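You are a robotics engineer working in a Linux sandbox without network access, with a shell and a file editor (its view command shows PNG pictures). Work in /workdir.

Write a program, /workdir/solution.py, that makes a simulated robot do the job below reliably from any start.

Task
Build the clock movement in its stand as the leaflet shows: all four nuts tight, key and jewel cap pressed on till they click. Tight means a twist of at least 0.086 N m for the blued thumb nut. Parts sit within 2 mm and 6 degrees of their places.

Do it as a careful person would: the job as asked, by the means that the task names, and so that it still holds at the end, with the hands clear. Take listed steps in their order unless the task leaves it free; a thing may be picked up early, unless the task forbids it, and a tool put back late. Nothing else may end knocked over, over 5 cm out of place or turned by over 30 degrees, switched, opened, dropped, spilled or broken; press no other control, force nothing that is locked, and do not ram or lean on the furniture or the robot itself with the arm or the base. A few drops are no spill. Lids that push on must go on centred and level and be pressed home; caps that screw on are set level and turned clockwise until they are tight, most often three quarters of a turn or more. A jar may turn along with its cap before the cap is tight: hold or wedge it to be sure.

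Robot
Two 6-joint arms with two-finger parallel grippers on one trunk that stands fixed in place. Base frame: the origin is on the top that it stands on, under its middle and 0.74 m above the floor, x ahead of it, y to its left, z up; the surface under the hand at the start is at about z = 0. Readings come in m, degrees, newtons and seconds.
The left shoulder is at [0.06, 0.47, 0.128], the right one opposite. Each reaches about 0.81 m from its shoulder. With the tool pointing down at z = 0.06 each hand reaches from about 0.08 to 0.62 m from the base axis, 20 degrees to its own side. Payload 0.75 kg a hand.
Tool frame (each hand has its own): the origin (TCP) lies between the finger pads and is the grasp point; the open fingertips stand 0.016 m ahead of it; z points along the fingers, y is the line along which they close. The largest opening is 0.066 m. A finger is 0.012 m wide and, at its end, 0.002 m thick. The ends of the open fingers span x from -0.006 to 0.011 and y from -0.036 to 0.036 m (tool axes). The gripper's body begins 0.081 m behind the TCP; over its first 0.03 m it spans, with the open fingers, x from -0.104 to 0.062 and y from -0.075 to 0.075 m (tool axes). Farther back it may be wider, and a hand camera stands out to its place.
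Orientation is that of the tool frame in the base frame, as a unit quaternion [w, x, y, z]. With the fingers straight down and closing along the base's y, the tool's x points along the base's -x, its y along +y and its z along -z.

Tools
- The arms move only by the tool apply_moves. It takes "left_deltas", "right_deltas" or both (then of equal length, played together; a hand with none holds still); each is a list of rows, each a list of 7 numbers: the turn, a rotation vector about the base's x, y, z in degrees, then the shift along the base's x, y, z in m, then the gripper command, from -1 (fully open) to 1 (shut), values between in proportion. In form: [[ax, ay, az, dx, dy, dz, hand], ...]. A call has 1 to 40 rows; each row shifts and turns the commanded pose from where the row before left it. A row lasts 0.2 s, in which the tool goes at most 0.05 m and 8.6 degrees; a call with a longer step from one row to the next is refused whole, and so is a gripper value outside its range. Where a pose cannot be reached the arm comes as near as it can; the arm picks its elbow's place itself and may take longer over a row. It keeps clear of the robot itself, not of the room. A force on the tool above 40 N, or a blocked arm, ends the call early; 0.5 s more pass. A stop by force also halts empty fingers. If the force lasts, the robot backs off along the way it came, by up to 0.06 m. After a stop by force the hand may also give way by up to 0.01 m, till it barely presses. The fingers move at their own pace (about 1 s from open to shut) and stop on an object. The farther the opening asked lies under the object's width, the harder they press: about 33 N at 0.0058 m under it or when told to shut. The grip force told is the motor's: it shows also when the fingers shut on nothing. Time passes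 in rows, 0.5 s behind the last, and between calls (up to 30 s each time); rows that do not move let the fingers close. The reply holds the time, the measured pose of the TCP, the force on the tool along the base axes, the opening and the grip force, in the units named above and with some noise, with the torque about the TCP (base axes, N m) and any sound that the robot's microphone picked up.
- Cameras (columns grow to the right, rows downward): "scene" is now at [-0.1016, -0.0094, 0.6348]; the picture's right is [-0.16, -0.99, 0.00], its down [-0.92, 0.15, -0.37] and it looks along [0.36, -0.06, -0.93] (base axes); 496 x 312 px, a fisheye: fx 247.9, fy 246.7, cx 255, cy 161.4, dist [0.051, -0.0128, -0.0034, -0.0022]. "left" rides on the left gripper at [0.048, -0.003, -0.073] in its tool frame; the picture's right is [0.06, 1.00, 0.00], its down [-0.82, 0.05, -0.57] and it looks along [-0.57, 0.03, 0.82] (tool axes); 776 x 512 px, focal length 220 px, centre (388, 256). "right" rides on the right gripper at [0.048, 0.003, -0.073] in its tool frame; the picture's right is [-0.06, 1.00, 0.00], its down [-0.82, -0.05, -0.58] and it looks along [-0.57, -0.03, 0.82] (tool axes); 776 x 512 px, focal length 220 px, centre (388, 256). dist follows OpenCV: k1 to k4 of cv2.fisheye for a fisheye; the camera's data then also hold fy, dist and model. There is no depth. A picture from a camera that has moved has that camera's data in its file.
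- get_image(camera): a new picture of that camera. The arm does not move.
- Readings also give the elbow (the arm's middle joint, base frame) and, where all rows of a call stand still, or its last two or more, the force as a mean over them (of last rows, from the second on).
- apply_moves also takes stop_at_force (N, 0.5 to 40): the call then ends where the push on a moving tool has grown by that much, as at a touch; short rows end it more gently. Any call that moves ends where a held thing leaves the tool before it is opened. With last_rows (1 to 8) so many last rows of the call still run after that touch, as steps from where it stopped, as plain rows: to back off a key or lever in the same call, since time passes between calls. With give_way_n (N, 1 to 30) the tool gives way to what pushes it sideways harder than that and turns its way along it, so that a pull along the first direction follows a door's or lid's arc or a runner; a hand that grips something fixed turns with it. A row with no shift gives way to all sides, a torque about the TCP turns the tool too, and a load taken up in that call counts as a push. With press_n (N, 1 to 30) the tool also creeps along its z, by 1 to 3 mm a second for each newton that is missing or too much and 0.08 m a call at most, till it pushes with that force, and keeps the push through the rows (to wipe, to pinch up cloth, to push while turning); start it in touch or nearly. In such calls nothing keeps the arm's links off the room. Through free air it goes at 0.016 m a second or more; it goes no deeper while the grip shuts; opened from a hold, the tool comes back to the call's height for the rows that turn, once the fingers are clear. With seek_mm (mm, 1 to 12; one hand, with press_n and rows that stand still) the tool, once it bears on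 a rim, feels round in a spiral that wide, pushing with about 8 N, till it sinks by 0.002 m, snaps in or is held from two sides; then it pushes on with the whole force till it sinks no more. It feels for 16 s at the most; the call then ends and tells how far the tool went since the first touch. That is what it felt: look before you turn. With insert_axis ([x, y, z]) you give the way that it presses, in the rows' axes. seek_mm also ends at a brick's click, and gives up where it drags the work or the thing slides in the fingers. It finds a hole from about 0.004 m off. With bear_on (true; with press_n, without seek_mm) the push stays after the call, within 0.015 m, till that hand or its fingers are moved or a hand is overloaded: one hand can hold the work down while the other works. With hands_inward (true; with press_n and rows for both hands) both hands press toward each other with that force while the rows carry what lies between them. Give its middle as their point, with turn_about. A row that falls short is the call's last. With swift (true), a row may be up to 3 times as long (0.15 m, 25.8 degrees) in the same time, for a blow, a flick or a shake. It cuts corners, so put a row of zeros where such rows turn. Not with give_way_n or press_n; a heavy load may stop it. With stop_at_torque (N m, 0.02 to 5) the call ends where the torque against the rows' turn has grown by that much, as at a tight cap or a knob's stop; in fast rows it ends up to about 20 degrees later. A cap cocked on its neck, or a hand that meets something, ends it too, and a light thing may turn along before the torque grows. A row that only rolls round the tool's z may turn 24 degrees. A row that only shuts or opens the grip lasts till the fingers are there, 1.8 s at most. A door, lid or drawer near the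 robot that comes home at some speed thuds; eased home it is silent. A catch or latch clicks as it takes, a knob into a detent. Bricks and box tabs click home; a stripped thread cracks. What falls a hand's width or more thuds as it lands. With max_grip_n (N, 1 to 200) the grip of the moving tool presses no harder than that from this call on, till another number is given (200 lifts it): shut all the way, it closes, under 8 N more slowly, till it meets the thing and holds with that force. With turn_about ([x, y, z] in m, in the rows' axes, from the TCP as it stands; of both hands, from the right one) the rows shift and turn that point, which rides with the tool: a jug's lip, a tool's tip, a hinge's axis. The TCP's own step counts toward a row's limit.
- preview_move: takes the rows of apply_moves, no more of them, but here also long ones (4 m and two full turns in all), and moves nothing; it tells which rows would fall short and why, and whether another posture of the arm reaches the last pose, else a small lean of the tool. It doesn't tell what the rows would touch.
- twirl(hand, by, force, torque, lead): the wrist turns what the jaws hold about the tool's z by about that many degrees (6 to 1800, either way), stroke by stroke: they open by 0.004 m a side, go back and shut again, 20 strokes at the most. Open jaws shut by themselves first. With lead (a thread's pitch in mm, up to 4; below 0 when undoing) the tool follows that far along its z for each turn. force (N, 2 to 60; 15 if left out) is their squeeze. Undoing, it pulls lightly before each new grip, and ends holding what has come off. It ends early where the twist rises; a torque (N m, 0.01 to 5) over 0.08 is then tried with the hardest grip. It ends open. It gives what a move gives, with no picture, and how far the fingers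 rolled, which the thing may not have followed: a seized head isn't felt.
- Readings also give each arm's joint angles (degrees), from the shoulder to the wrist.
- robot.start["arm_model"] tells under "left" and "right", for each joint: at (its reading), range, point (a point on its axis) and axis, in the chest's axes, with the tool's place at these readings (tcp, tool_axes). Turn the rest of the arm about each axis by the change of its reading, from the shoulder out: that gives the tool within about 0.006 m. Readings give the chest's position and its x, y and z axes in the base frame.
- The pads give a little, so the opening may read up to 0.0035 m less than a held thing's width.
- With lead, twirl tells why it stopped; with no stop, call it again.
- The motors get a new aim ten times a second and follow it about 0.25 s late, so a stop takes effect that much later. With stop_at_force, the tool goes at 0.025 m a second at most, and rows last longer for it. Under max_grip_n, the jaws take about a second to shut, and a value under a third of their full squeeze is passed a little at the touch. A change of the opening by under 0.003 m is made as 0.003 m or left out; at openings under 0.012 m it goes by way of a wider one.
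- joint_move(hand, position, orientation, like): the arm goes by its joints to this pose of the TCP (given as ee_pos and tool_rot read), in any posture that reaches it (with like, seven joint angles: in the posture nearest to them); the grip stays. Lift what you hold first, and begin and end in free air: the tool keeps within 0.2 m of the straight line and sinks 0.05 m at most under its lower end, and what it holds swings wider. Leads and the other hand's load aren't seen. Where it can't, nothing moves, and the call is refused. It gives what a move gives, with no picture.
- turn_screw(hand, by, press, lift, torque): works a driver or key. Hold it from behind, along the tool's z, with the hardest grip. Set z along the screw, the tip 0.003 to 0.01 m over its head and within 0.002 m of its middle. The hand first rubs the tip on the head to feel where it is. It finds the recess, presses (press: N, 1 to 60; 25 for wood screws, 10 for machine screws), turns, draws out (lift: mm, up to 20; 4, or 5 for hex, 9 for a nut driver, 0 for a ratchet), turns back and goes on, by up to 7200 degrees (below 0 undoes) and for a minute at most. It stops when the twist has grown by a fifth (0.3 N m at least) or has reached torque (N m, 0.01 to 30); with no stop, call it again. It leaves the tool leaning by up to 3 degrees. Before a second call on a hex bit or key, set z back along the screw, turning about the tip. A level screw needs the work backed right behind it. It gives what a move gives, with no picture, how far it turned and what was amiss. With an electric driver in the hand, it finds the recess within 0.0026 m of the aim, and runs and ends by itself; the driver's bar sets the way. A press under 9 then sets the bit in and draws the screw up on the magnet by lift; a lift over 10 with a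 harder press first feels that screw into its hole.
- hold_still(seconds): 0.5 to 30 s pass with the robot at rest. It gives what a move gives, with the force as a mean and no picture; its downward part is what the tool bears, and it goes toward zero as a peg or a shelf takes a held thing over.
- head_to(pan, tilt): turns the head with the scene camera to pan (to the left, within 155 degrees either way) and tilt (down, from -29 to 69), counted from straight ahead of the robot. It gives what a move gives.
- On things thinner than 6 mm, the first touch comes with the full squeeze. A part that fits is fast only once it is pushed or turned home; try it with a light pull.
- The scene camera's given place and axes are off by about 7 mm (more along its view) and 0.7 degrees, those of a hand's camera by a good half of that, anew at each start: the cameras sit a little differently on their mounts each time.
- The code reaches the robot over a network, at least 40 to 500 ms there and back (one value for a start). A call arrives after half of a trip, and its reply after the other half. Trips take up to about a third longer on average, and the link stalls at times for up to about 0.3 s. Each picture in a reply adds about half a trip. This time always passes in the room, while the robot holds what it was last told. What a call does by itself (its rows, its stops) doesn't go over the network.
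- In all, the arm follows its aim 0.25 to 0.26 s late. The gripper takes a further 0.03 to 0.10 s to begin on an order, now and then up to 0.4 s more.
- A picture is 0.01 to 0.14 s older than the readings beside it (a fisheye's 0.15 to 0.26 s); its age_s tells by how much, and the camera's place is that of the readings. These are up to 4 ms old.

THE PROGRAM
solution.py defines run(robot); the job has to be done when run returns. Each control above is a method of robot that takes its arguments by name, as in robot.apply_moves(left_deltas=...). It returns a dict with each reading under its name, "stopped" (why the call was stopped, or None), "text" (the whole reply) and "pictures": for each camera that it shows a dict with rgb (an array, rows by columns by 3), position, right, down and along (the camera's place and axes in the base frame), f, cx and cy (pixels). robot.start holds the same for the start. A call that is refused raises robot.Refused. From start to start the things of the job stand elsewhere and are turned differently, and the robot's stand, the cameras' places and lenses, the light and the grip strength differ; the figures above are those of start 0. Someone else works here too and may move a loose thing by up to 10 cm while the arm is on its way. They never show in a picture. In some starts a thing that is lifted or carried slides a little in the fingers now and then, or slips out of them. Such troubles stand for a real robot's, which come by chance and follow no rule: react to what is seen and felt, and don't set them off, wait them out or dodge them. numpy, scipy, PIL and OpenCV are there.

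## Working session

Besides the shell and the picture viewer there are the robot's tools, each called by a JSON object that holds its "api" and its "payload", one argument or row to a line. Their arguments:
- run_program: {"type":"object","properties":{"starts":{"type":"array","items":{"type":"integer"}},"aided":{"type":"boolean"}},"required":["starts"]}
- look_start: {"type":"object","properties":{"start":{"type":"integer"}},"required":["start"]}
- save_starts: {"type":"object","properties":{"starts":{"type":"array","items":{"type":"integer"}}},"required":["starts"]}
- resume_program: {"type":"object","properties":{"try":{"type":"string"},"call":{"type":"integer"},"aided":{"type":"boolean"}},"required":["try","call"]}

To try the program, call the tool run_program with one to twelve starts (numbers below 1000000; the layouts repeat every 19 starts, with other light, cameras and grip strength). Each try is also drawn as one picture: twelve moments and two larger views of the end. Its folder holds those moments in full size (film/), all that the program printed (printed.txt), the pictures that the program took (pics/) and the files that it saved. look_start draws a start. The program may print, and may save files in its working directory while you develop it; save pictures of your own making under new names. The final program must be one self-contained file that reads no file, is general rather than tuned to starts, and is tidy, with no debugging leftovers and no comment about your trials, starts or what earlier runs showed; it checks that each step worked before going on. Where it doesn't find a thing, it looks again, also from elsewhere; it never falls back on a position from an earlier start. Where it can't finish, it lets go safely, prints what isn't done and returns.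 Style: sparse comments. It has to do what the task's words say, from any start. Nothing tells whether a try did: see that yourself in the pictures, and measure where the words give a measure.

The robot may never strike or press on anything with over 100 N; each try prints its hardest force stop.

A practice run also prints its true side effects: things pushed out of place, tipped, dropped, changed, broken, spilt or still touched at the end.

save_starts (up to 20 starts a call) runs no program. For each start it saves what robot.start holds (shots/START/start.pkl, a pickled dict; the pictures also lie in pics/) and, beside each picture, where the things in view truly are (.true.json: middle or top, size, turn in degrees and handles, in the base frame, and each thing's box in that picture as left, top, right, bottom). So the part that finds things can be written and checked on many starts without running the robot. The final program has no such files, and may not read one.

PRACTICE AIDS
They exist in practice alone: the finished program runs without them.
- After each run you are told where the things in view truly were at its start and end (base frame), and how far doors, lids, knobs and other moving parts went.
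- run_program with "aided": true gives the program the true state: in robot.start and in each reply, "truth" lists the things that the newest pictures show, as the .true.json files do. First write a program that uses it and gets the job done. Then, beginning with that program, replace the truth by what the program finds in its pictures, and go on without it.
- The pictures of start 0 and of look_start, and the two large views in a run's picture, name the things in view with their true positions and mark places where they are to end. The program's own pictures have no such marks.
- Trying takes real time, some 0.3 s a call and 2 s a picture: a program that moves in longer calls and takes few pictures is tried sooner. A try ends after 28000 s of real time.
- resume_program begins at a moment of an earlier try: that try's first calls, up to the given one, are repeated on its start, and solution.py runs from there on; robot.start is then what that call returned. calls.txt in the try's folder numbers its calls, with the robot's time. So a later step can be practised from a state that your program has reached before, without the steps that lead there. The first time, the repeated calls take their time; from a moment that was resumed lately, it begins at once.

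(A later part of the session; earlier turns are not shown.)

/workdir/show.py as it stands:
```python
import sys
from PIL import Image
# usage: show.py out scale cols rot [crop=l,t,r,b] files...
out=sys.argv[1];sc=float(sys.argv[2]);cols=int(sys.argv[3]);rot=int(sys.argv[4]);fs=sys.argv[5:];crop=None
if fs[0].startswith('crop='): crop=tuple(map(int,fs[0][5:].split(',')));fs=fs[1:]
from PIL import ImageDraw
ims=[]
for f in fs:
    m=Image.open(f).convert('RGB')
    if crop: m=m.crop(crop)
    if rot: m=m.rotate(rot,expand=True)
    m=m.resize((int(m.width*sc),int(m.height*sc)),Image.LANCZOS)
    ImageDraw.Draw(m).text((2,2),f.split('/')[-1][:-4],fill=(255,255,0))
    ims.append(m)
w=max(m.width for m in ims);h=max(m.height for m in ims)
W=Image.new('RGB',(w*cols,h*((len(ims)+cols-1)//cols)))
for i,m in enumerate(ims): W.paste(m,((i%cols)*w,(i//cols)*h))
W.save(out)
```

View /workdir/v/a.png

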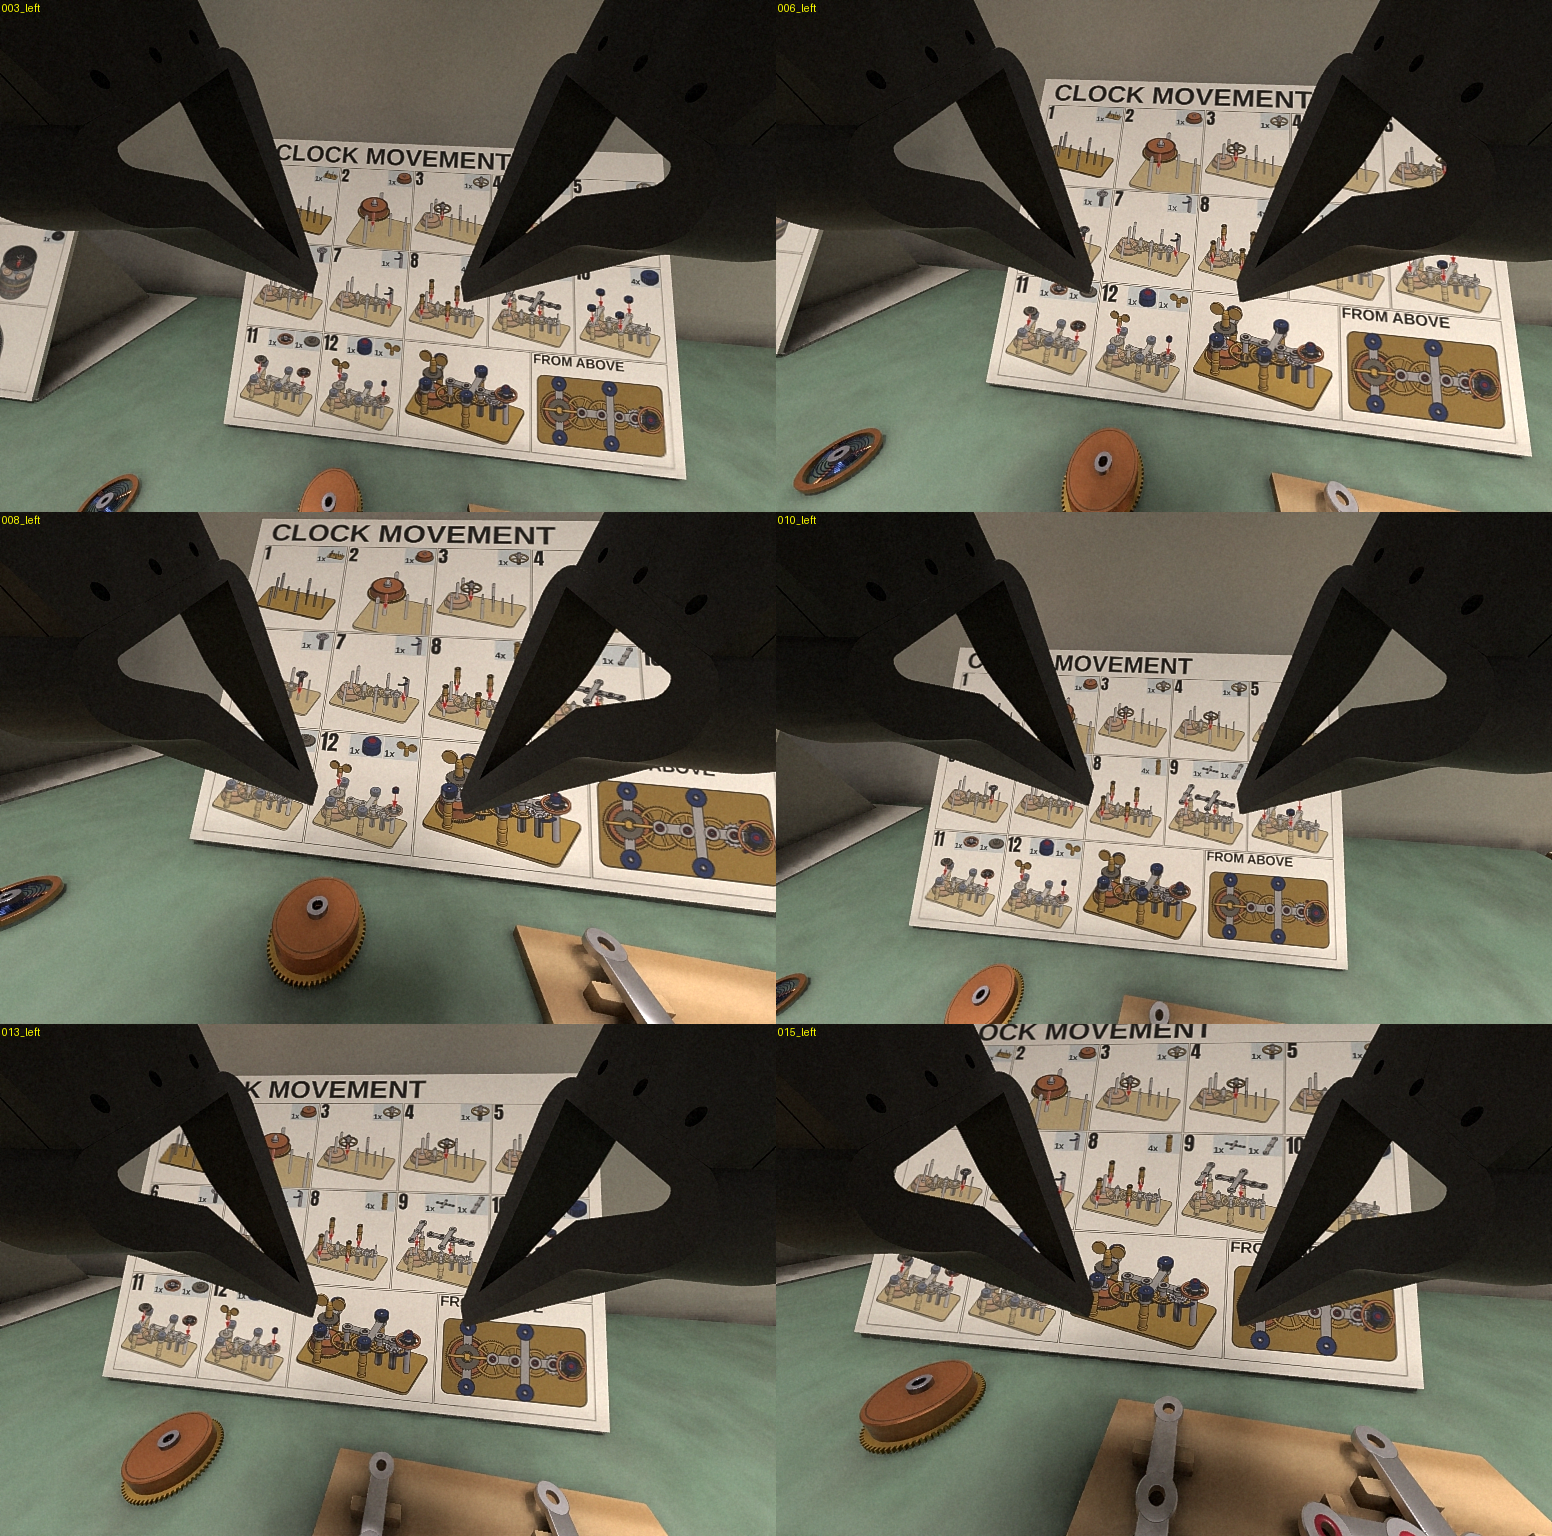

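View /workdir/v/b.png

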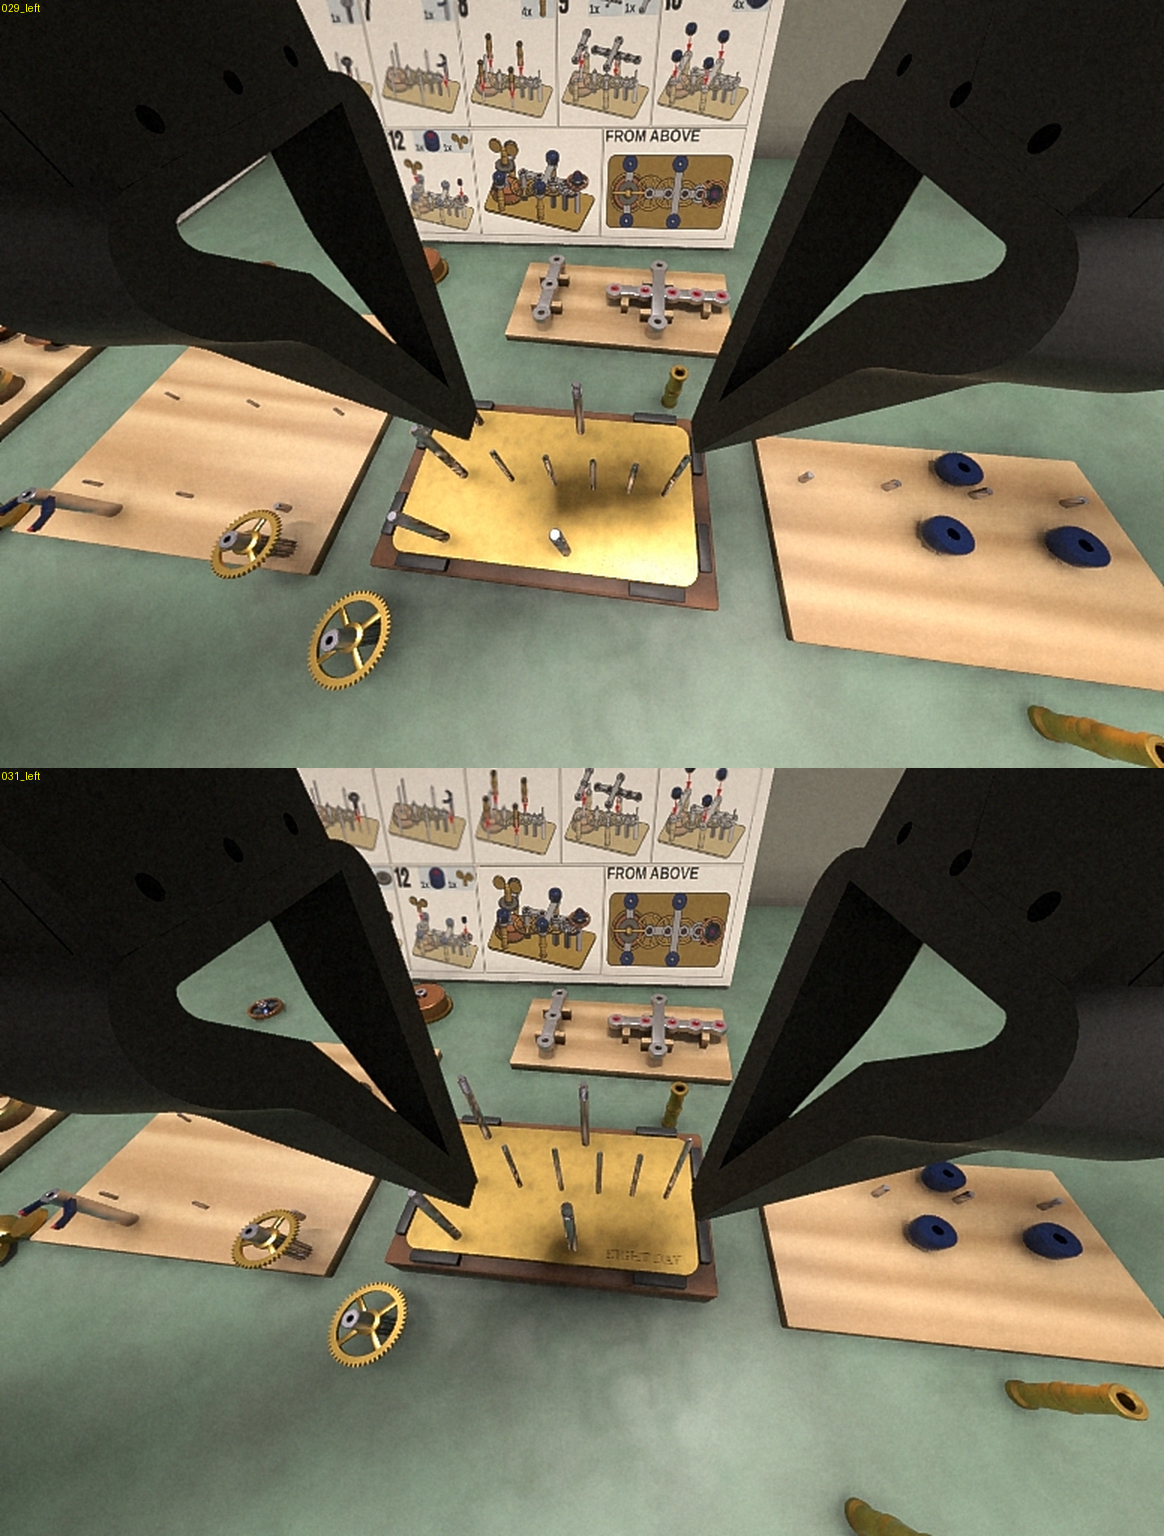

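```bash
cd /workdir; ls -l --time-style=full-iso runs/003_start0/ runs/003_start0/pics | head -40; P=runs/003_start0/pics; python3 show.py v/a.png 4 1 180 crop=0,90,390,230 $P/006_left.png; python3 show.py v/b.png 4 1 180 crop=0,130,470,360 $P/008_left.png
```

```text
runs/003_start0/:
total 1340
-rw-r--r-- 1 agent agent     576 1970-01-01 00:00:00.000000000 +0000 calls.txt
drwxr-xr-x 2 agent agent    4096 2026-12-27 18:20:15.764091711 +0000 film
-rw-r--r-- 1 agent agent 1341748 1970-01-01 00:00:00.000000000 +0000 film.png
drwxr-xr-x 2 agent agent    4096 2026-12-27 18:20:11.914072965 +0000 pics
-rw-r--r-- 1 agent agent   10101 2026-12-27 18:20:12.278598355 +0000 printed.txt
-rw-r--r-- 1 agent agent    1688 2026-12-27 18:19:59.839674618 +0000 solution.py

runs/003_start0/pics:
total 9416
-rw-r--r-- 1 agent agent    197 1970-01-01 00:00:00.000000000 +0000 000_left.json
-rw-r--r-- 1 agent agent 683112 1970-01-01 00:00:00.000000000 +0000 000_left.png
-rw-r--r-- 1 agent agent    201 1970-01-01 00:00:00.000000000 +0000 000_right.json
-rw-r--r-- 1 agent agent 562578 1970-01-01 00:00:00.000000000 +0000 000_right.png
-rw-r--r-- 1 agent agent    278 1970-01-01 00:00:00.000000000 +0000 000_scene.json
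-rw-r--r-- 1 agent agent 276634 1970-01-01 00:00:00.000000000 +0000 000_scene.png
-rw-r--r-- 1 agent agent    198 1970-01-01 00:00:00.000000000 +0000 003_left.json
-rw-r--r-- 1 agent agent 665624 1970-01-01 00:00:00.000000000 +0000 003_left.png
-rw-r--r-- 1 agent agent    198 1970-01-01 00:00:00.000000000 +0000 006_left.json
-rw-r--r-- 1 agent agent 680911 1970-01-01 00:00:00.000000000 +0000 006_left.png
-rw-r--r-- 1 agent agent    198 1970-01-01 00:00:00.000000000 +0000 008_left.json
-rw-r--r-- 1 agent agent 679401 1970-01-01 00:00:00.000000000 +0000 008_left.png
-rw-r--r-- 1 agent agent    198 1970-01-01 00:00:00.000000000 +0000 010_left.json
-rw-r--r-- 1 agent agent 660433 1970-01-01 00:00:00.000000000 +0000 010_left.png
-rw-r--r-- 1 agent agent    199 1970-01-01 00:00:00.000000000 +0000 013_left.json
-rw-r--r-- 1 agent agent 668914 1970-01-01 00:00:00.000000000 +0000 013_left.png
-rw-r--r-- 1 agent agent    198 1970-01-01 00:00:00.000000000 +0000 015_left.json
-rw-r--r-- 1 agent agent 675483 1970-01-01 00:00:00.000000000 +0000 015_left.png
-rw-r--r-- 1 agent agent    197 1970-01-01 00:00:00.000000000 +0000 017_left.json
-rw-r--r-- 1 agent agent 664478 1970-01-01 00:00:00.000000000 +0000 017_left.png
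-rw-r--r-- 1 agent agent    198 1970-01-01 00:00:00.000000000 +0000 020_left.json
-rw-r--r-- 1 agent agent 668449 1970-01-01 00:00:00.000000000 +0000 020_left.png
-rw-r--r-- 1 agent agent    200 1970-01-01 00:00:00.000000000 +0000 022_left.json
-rw-r--r-- 1 agent agent 665130 1970-01-01 00:00:00.000000000 +0000 022_left.png
-rw-r--r-- 1 agent agent    200 1970-01-01 00:00:00.000000000 +0000 025_left.json
-rw-r--r-- 1 agent agent 669258 1970-01-01 00:00:00.000000000 +0000 025_left.png
-rw-r--r-- 1 agent agent    197 1970-01-01 00:00:00.000000000 +0000 029_left.json
-rw-r--r-- 1 agent agent 667733 1970-01-01 00:00:00.000000000 +0000 029_left.png
-rw-r--r-- 1 agent agent    198 1970-01-01 00:00:00.000000000 +0000 031_left.json
```

View /workdir/v/a.png

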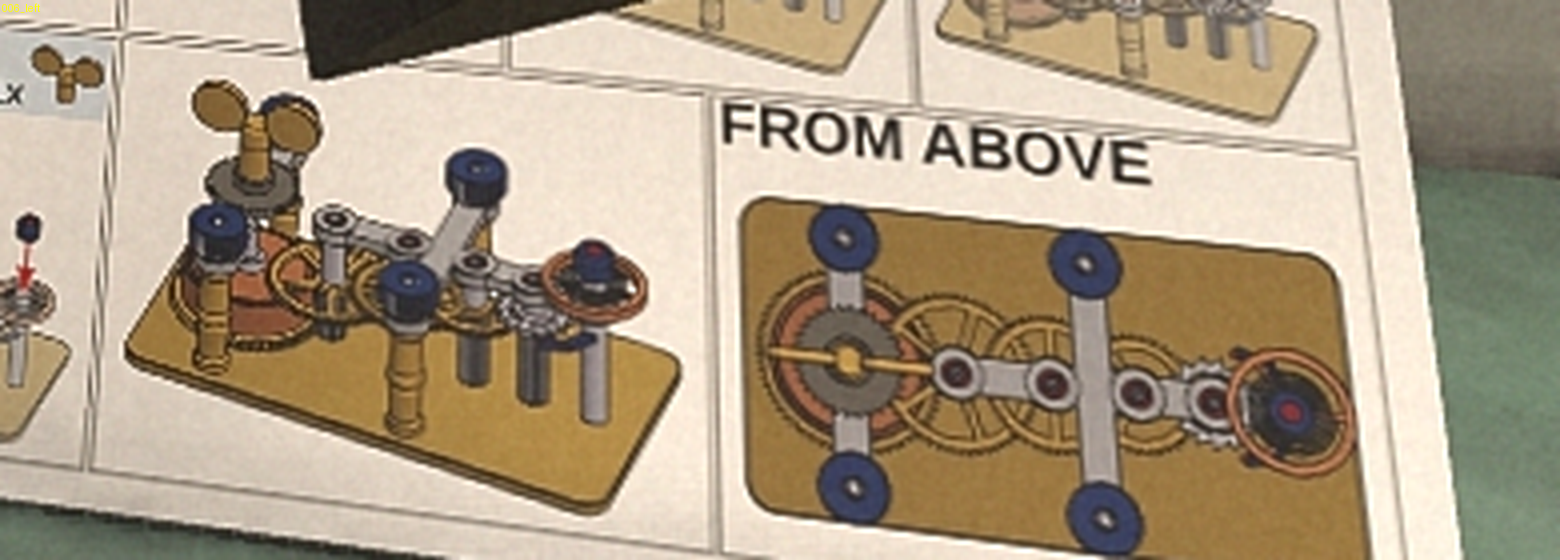

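View /workdir/v/b.png

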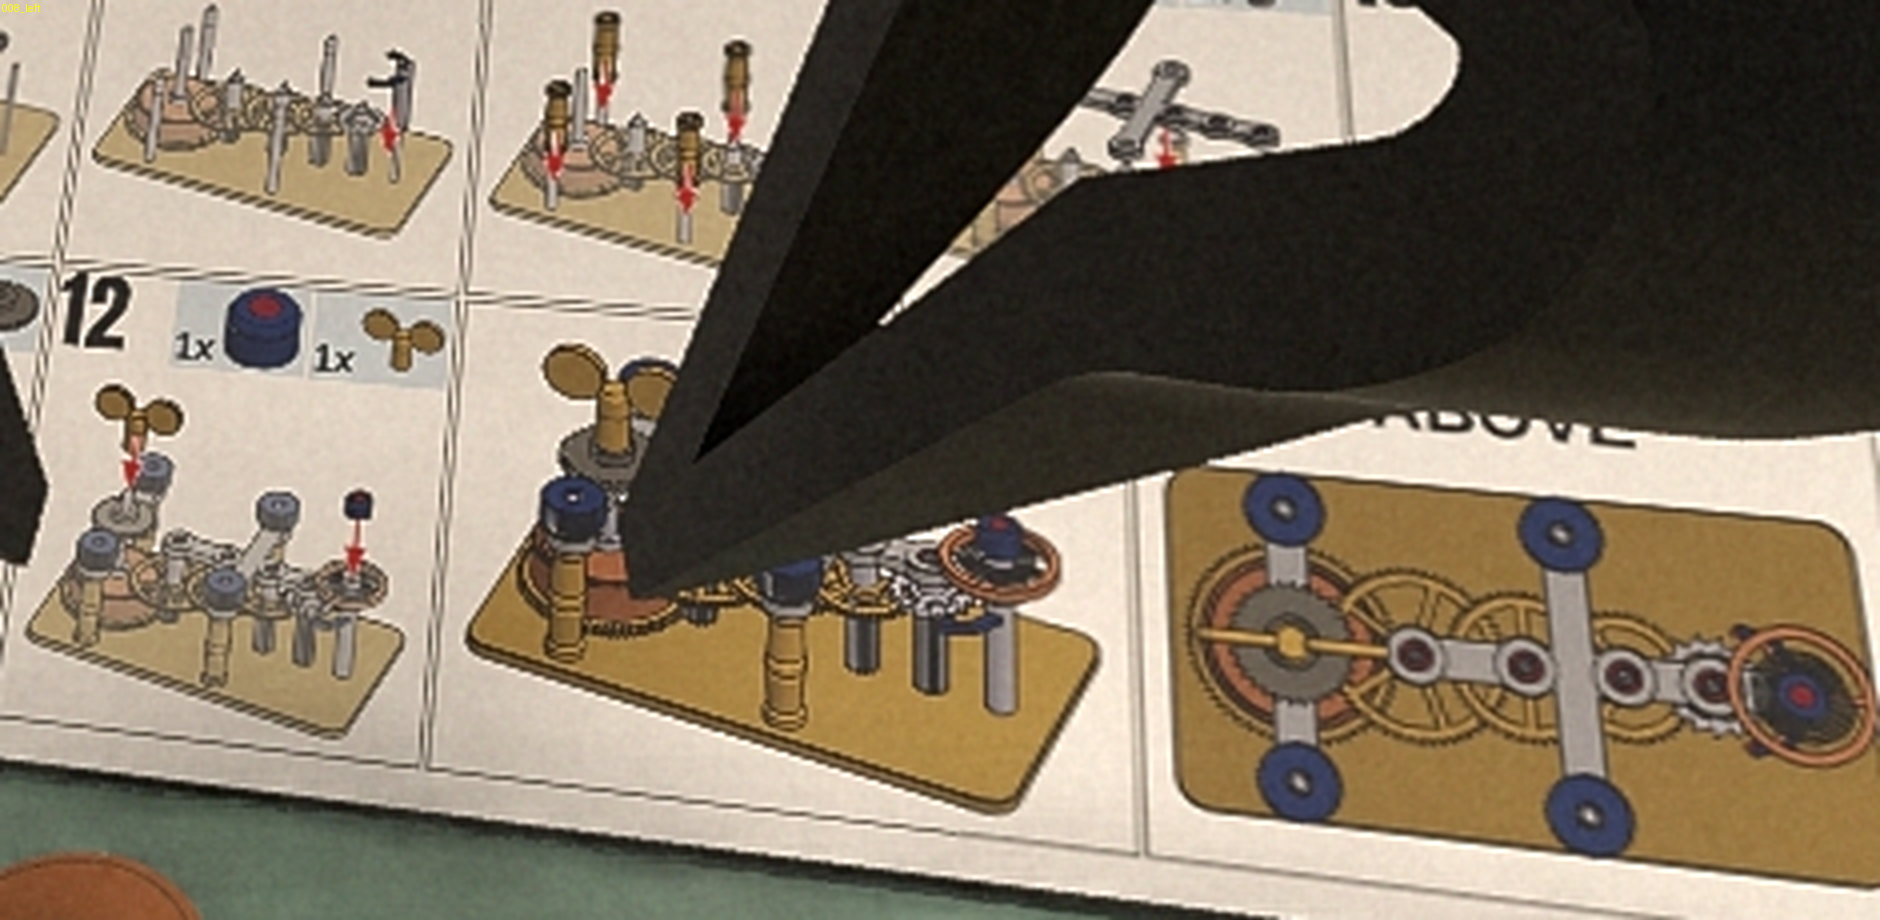

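```bash
cd /workdir; mkdir -p dev; cat > dev/ex.py <<'E'
import numpy as np, os, sys, time, pickle
from scipy.spatial.transform import Rotation as Rot
np.set_printoptions(precision=4,suppress=True,linewidth=200)
def R_of(q): return Rot.from_quat([q[1],q[2],q[3],q[0]]).as_matrix()
DOWN=np.diag([-1.,1,-1])
def rot(ax,a): return Rot.from_euler(ax,a,degrees=True).as_matrix()
class X:
    def __init__(s,robot):
        s.robot=robot;s.r=robot.start;s.log=[];s.g={'left':-1,'right':-1};s.n=0
    def pose(s,h): return np.array(s.r[h+'_ee_pos']),R_of(s.r[h+'_tool_rot'])
    def rows(s,h,rows,**k):
        s.r=s.robot.apply_moves(**{h+'_deltas':[[float(v) for v in r] for r in rows]},**k)
        s.log.append(('move',h,rows,k,{a:b for a,b in s.r.items() if a!='pictures'}))
        return s.r
    def go(s,h,p,R,g=None,step=0.03,v=False,**k):
        if g is not None: s.g[h]=g
        p0,R0=s.pose(h)
        rv=np.degrees(Rot.from_matrix(R@R0.T).as_rotvec());d=np.array(p)-p0
        n=int(max(np.linalg.norm(rv)/8,np.linalg.norm(d)/step))+1
        r=s.rows(h,[list(rv/n)+list(d/n)+[s.g[h]]]*n,**k)
        e=np.array(r[h+'_ee_pos'])-p
        if v or np.linalg.norm(e)>0.02: print('go',p,'->',r[h+'_ee_pos'],np.degrees(Rot.from_matrix(R@R_of(r[h+'_tool_rot']).T).as_rotvec()).round(2),r['stopped'],r['time_s'])
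        return r
    def pic(s,h,tag=''):
        r=s.robot.get_image(camera=h);p=r['pictures'][h]
        s.log.append(('pic',h,tag,p,{a:b for a,b in s.r.items() if a!='pictures'},r.get('truth')))
        return p
    def save(s):
        pickle.dump((s.robot.start,s.log),open('log.pkl','wb'))
E
cat > solution.py <<'E'
import sys; sys.path.insert(0,'/workdir/dev')
from ex import *
def run(robot):
    x=X(robot);h='right'
    x.go('left',[0.25,0.3,0.25],DOWN)
    x.go(h,[0.28,-0.08,0.14],DOWN,v=True)
    def st(d,rv=(0,0,0),n=1,extra=0):
        p0,R0=x.pose(h)
        r=x.rows(h,[list(np.array(rv)/n)+list(np.array(d)/1000/n)+[-1]]*n+[[0]*6+[-1]]*extra)
        p,R=x.pose(h)
        print(d,rv,'->',((p-p0)*1000).round(1),np.degrees(Rot.from_matrix(R@R0.T).as_rotvec()).round(1),(p*1000).round(1),r[h+'_joint angles'],r[h+'_force'],r['time_s'])
    for i in range(3): st([0,0,0])
    for ax in range(3):
        for s,n in ((1,8),(-1,14),(1,6)):
            for i in range(n):
                d=[0,0,0];d[ax]=s;st(d)
    for i in range(3): st([0,0,0])
    for ax in range(3):
        for s in (5,5,-5,-5,-5,5,20,-20):
            d=[0,0,0];d[ax]=s;st(d)
            st([0,0,0])
    x.save()
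E
```

```text
(no output)
```

{"api": "run_program", "payload": {
  "starts": [0]
}}

```text
start 0: the program ran to its end; ended at 150 s after 140 calls; force stops 0; side effects: none; picture: runs/004_start0/film.png
truly, at the start (base frame, m): spring barrel middle [0.487, 0.16, 0.01], turned 86.0 degrees; large clock wheel middle [0.081, 0.137, 0.019], turned 92.0 degrees; medium clock wheel middle [0.212, 0.08, 0.019], turned -45.0 degrees; small clock wheel middle [0.243, 0.143, 0.027], turned -128.0 degrees; escape wheel middle [0.115, 0.019, 0.019], turned -104.0 degrees; pallet anchor middle [0.247, 0.266, 0.027], turned -11.0 degrees; brass pillar middle [0.362, -0.071, 0.019], turned 58.0 degrees; brass pillar middle [0.385, -0.147, 0.019], turned -130.0 degrees; brass pillar middle [0.215, -0.227, 0.019], turned -177.0 degrees; straight bridge middle [0.454, 0.028, 0.02], turned -92.0 degrees; cross bridge middle [0.451, -0.069, 0.021], turned -92.0 degrees; ratchet wheel middle [0.361, 0.172, 0.012], turned 174.0 degrees; balance wheel middle [0.473, 0.326, 0.005], turned 71.0 degrees; blued thumb nut middle [0.286, -0.208, 0.014], turned 103.0 degrees; blued thumb nut middle [0.287, -0.268, 0.014], turned 71.0 degrees; blued thumb nut middle [0.323, -0.23, 0.014], turned 120.0 degrees
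truly, at the end (base frame, m): spring barrel middle [0.487, 0.16, 0.01], turned 86.0 degrees; large clock wheel middle [0.081, 0.137, 0.019], turned 92.0 degrees; medium clock wheel middle [0.212, 0.08, 0.019], turned -45.0 degrees; small clock wheel middle [0.243, 0.143, 0.027], turned -128.0 degrees; escape wheel middle [0.115, 0.019, 0.019], turned -104.0 degrees; pallet anchor middle [0.247, 0.266, 0.027], turned -11.0 degrees; brass pillar middle [0.362, -0.071, 0.019], turned 58.0 degrees; brass pillar middle [0.385, -0.147, 0.019], turned -130.0 degrees; brass pillar middle [0.215, -0.227, 0.019], turned -177.0 degrees; straight bridge middle [0.454, 0.028, 0.02], turned -92.0 degrees; cross bridge middle [0.451, -0.069, 0.021], turned -92.0 degrees; ratchet wheel middle [0.361, 0.172, 0.012], turned 174.0 degrees; balance wheel middle [0.473, 0.326, 0.005], turned 71.0 degrees; blued thumb nut middle [0.286, -0.208, 0.014], turned 103.0 degrees; blued thumb nut middle [0.287, -0.268, 0.014], turned 71.0 degrees; blued thumb nut middle [0.323, -0.23, 0.014], turned 120.0 degrees
 -2.7] 130.7
[0, -20, 0] (0, 0, 0) -> [  0.4 -18.2  -7.6] [-0.9  0.6 -0.3] [278.7 -80.7 133. ] [60.7, 19.3, 0.0, 82.1, 0.0, 79.5, 60.8] [6.6, 12.2, 1.7] 131.8
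[0, 0, 0] (0, 0, 0) -> [-0.2 -0.5 -0.3] [0.  0.  0.1] [278.5 -81.2 132.7] [60.7, 19.2, 0.0, 82.2, 0.0, 79.4, 60.8] [6.4, 11.6, -0.2] 132.8
[0, 0, 5] (0, 0, 0) -> [-0.8 -1.3  0.9] [-0.3  0.1  0. ] [277.7 -82.5 133.6] [60.7, 19.1, 0.0, 82.2, 0.0, 79.9, 60.8] [1.8, 1.8, -6.7] 133.9
[0, 0, 0] (0, 0, 0) -> [0.  0.1 0.4] [0. 0. 0.] [277.7 -82.4 134. ] [60.7, 19.1, 0.0, 82.2, 0.0, 80.0, 60.8] [1.1, 2.6, -5.4] 135.0
[0, 0, 5] (0, 0, 0) -> [0.3 0.3 5. ] [0. 0. 0.] [278.  -82.1 139. ] [60.7, 19.0, 0.0, 81.3, 0.0, 80.9, 60.8] [1.0, 1.6, -6.6] 136.0
[0, 0, 0] (0, 0, 0) -> [0.1 0.1 0.5] [0. 0. 0.] [278.1 -82.  139.5] [60.7, 19.0, 0.0, 81.2, 0.0, 81.0, 60.8] [1.1, 1.4, -5.8] 137.1
[0, 0, -5] (0, 0, 0) -> [ 0.5  1.1 -0.6] [ 0.3 -0.1 -0. ] [278.6 -80.9 138.9] [60.7, 19.0, 0.0, 81.4, 0.0, 80.4, 60.8] [6.5, 12.1, 1.4] 138.2
[0, 0, 0] (0, 0, 0) -> [-0.1 -0.2 -0.4] [0. 0. 0.] [278.5 -81.1 138.5] [60.7, 18.9, 0.0, 81.5, 0.0, 80.3, 60.8] [6.7, 12.3, 1.1] 139.2
[0, 0, -5] (0, 0, 0) -> [ 0.  -0.5 -3.6] [ 0.1 -0.1  0. ] [278.5 -81.6 134.9] [60.7, 18.9, 0.0, 82.2, 0.0, 79.5, 60.8] [6.5, 11.6, 1.9] 140.3
[0, 0, 0] (0, 0, 0) -> [-0.1  0.3 -0.5] [ 0.1 -0.  -0. ] [278.4 -81.3 134.4] [60.7, 18.9, 0.0, 82.4, 0.0, 79.3, 60.8] [6.3, 10.5, 1.0] 141.3
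[0, 0, -5] (0, 0, 0) -> [ 0.2 -0.1 -2.9] [ 0.1 -0.1  0. ] [278.6 -81.4 131.5] [60.7, 18.9, 0.0, 82.9, 0.0, 78.6, 60.8] [4.9, 10.4, 2.1] 142.3
[0, 0, 0] (0, 0, 0) -> [ 0.   0.  -0.1] [0. 0. 0.] [278.6 -81.4 131.4] [60.7, 18.9, 0.0, 82.9, 0.0, 78.6, 60.8] [5.2, 9.3, 2.5] 143.4
[0, 0, 5] (0, 0, 0) -> [-0.9 -1.4  0.1] [-0.3  0.1 -0. ] [277.7 -82.8 131.5] [60.7, 18.8, 0.0, 83.0, 0.0, 79.0, 60.8] [1.1, 0.0, -4.1] 144.4
[0, 0, 0] (0, 0, 0) -> [0.  0.1 0.3] [0. 0. 0.] [277.7 -82.7 131.8] [60.7, 18.8, 0.0, 82.9, 0.0, 79.0, 60.8] [1.0, 1.3, -4.8] 145.5
[0, 0, 20] (0, 0, 0) -> [ 0.3  0.9 16.2] [-0.5  0.2 -0. ] [278.  -81.8 148. ] [60.7, 18.8, 0.0, 79.9, 0.0, 82.5, 60.8] [0.1, 1.5, -6.0] 146.7
[0, 0, 0] (0, 0, 0) -> [ 0.  -0.3  0.6] [0. 0. 0.] [278.  -82.1 148.6] [60.7, 18.7, 0.0, 79.9, 0.0, 82.6, 60.8] [1.7, 2.6, -5.9] 147.7
[0, 0, -20] (0, 0, 0) -> [  0.6   0.9 -11.4] [ 0.8 -0.3  0. ] [278.6 -81.2 137.2] [60.7, 18.7, 0.0, 82.1, 0.0, 79.5, 60.8] [4.7, 8.5, 1.5] 148.7
[0, 0, 0] (0, 0, 0) -> [ 0.   0.  -0.1] [0. 0. 0.] [278.6 -81.2 137.1] [60.7, 18.7, 0.0, 82.2, 0.0, 79.4, 60.8] [4.2, 7.5, 1.8] 149.8
```

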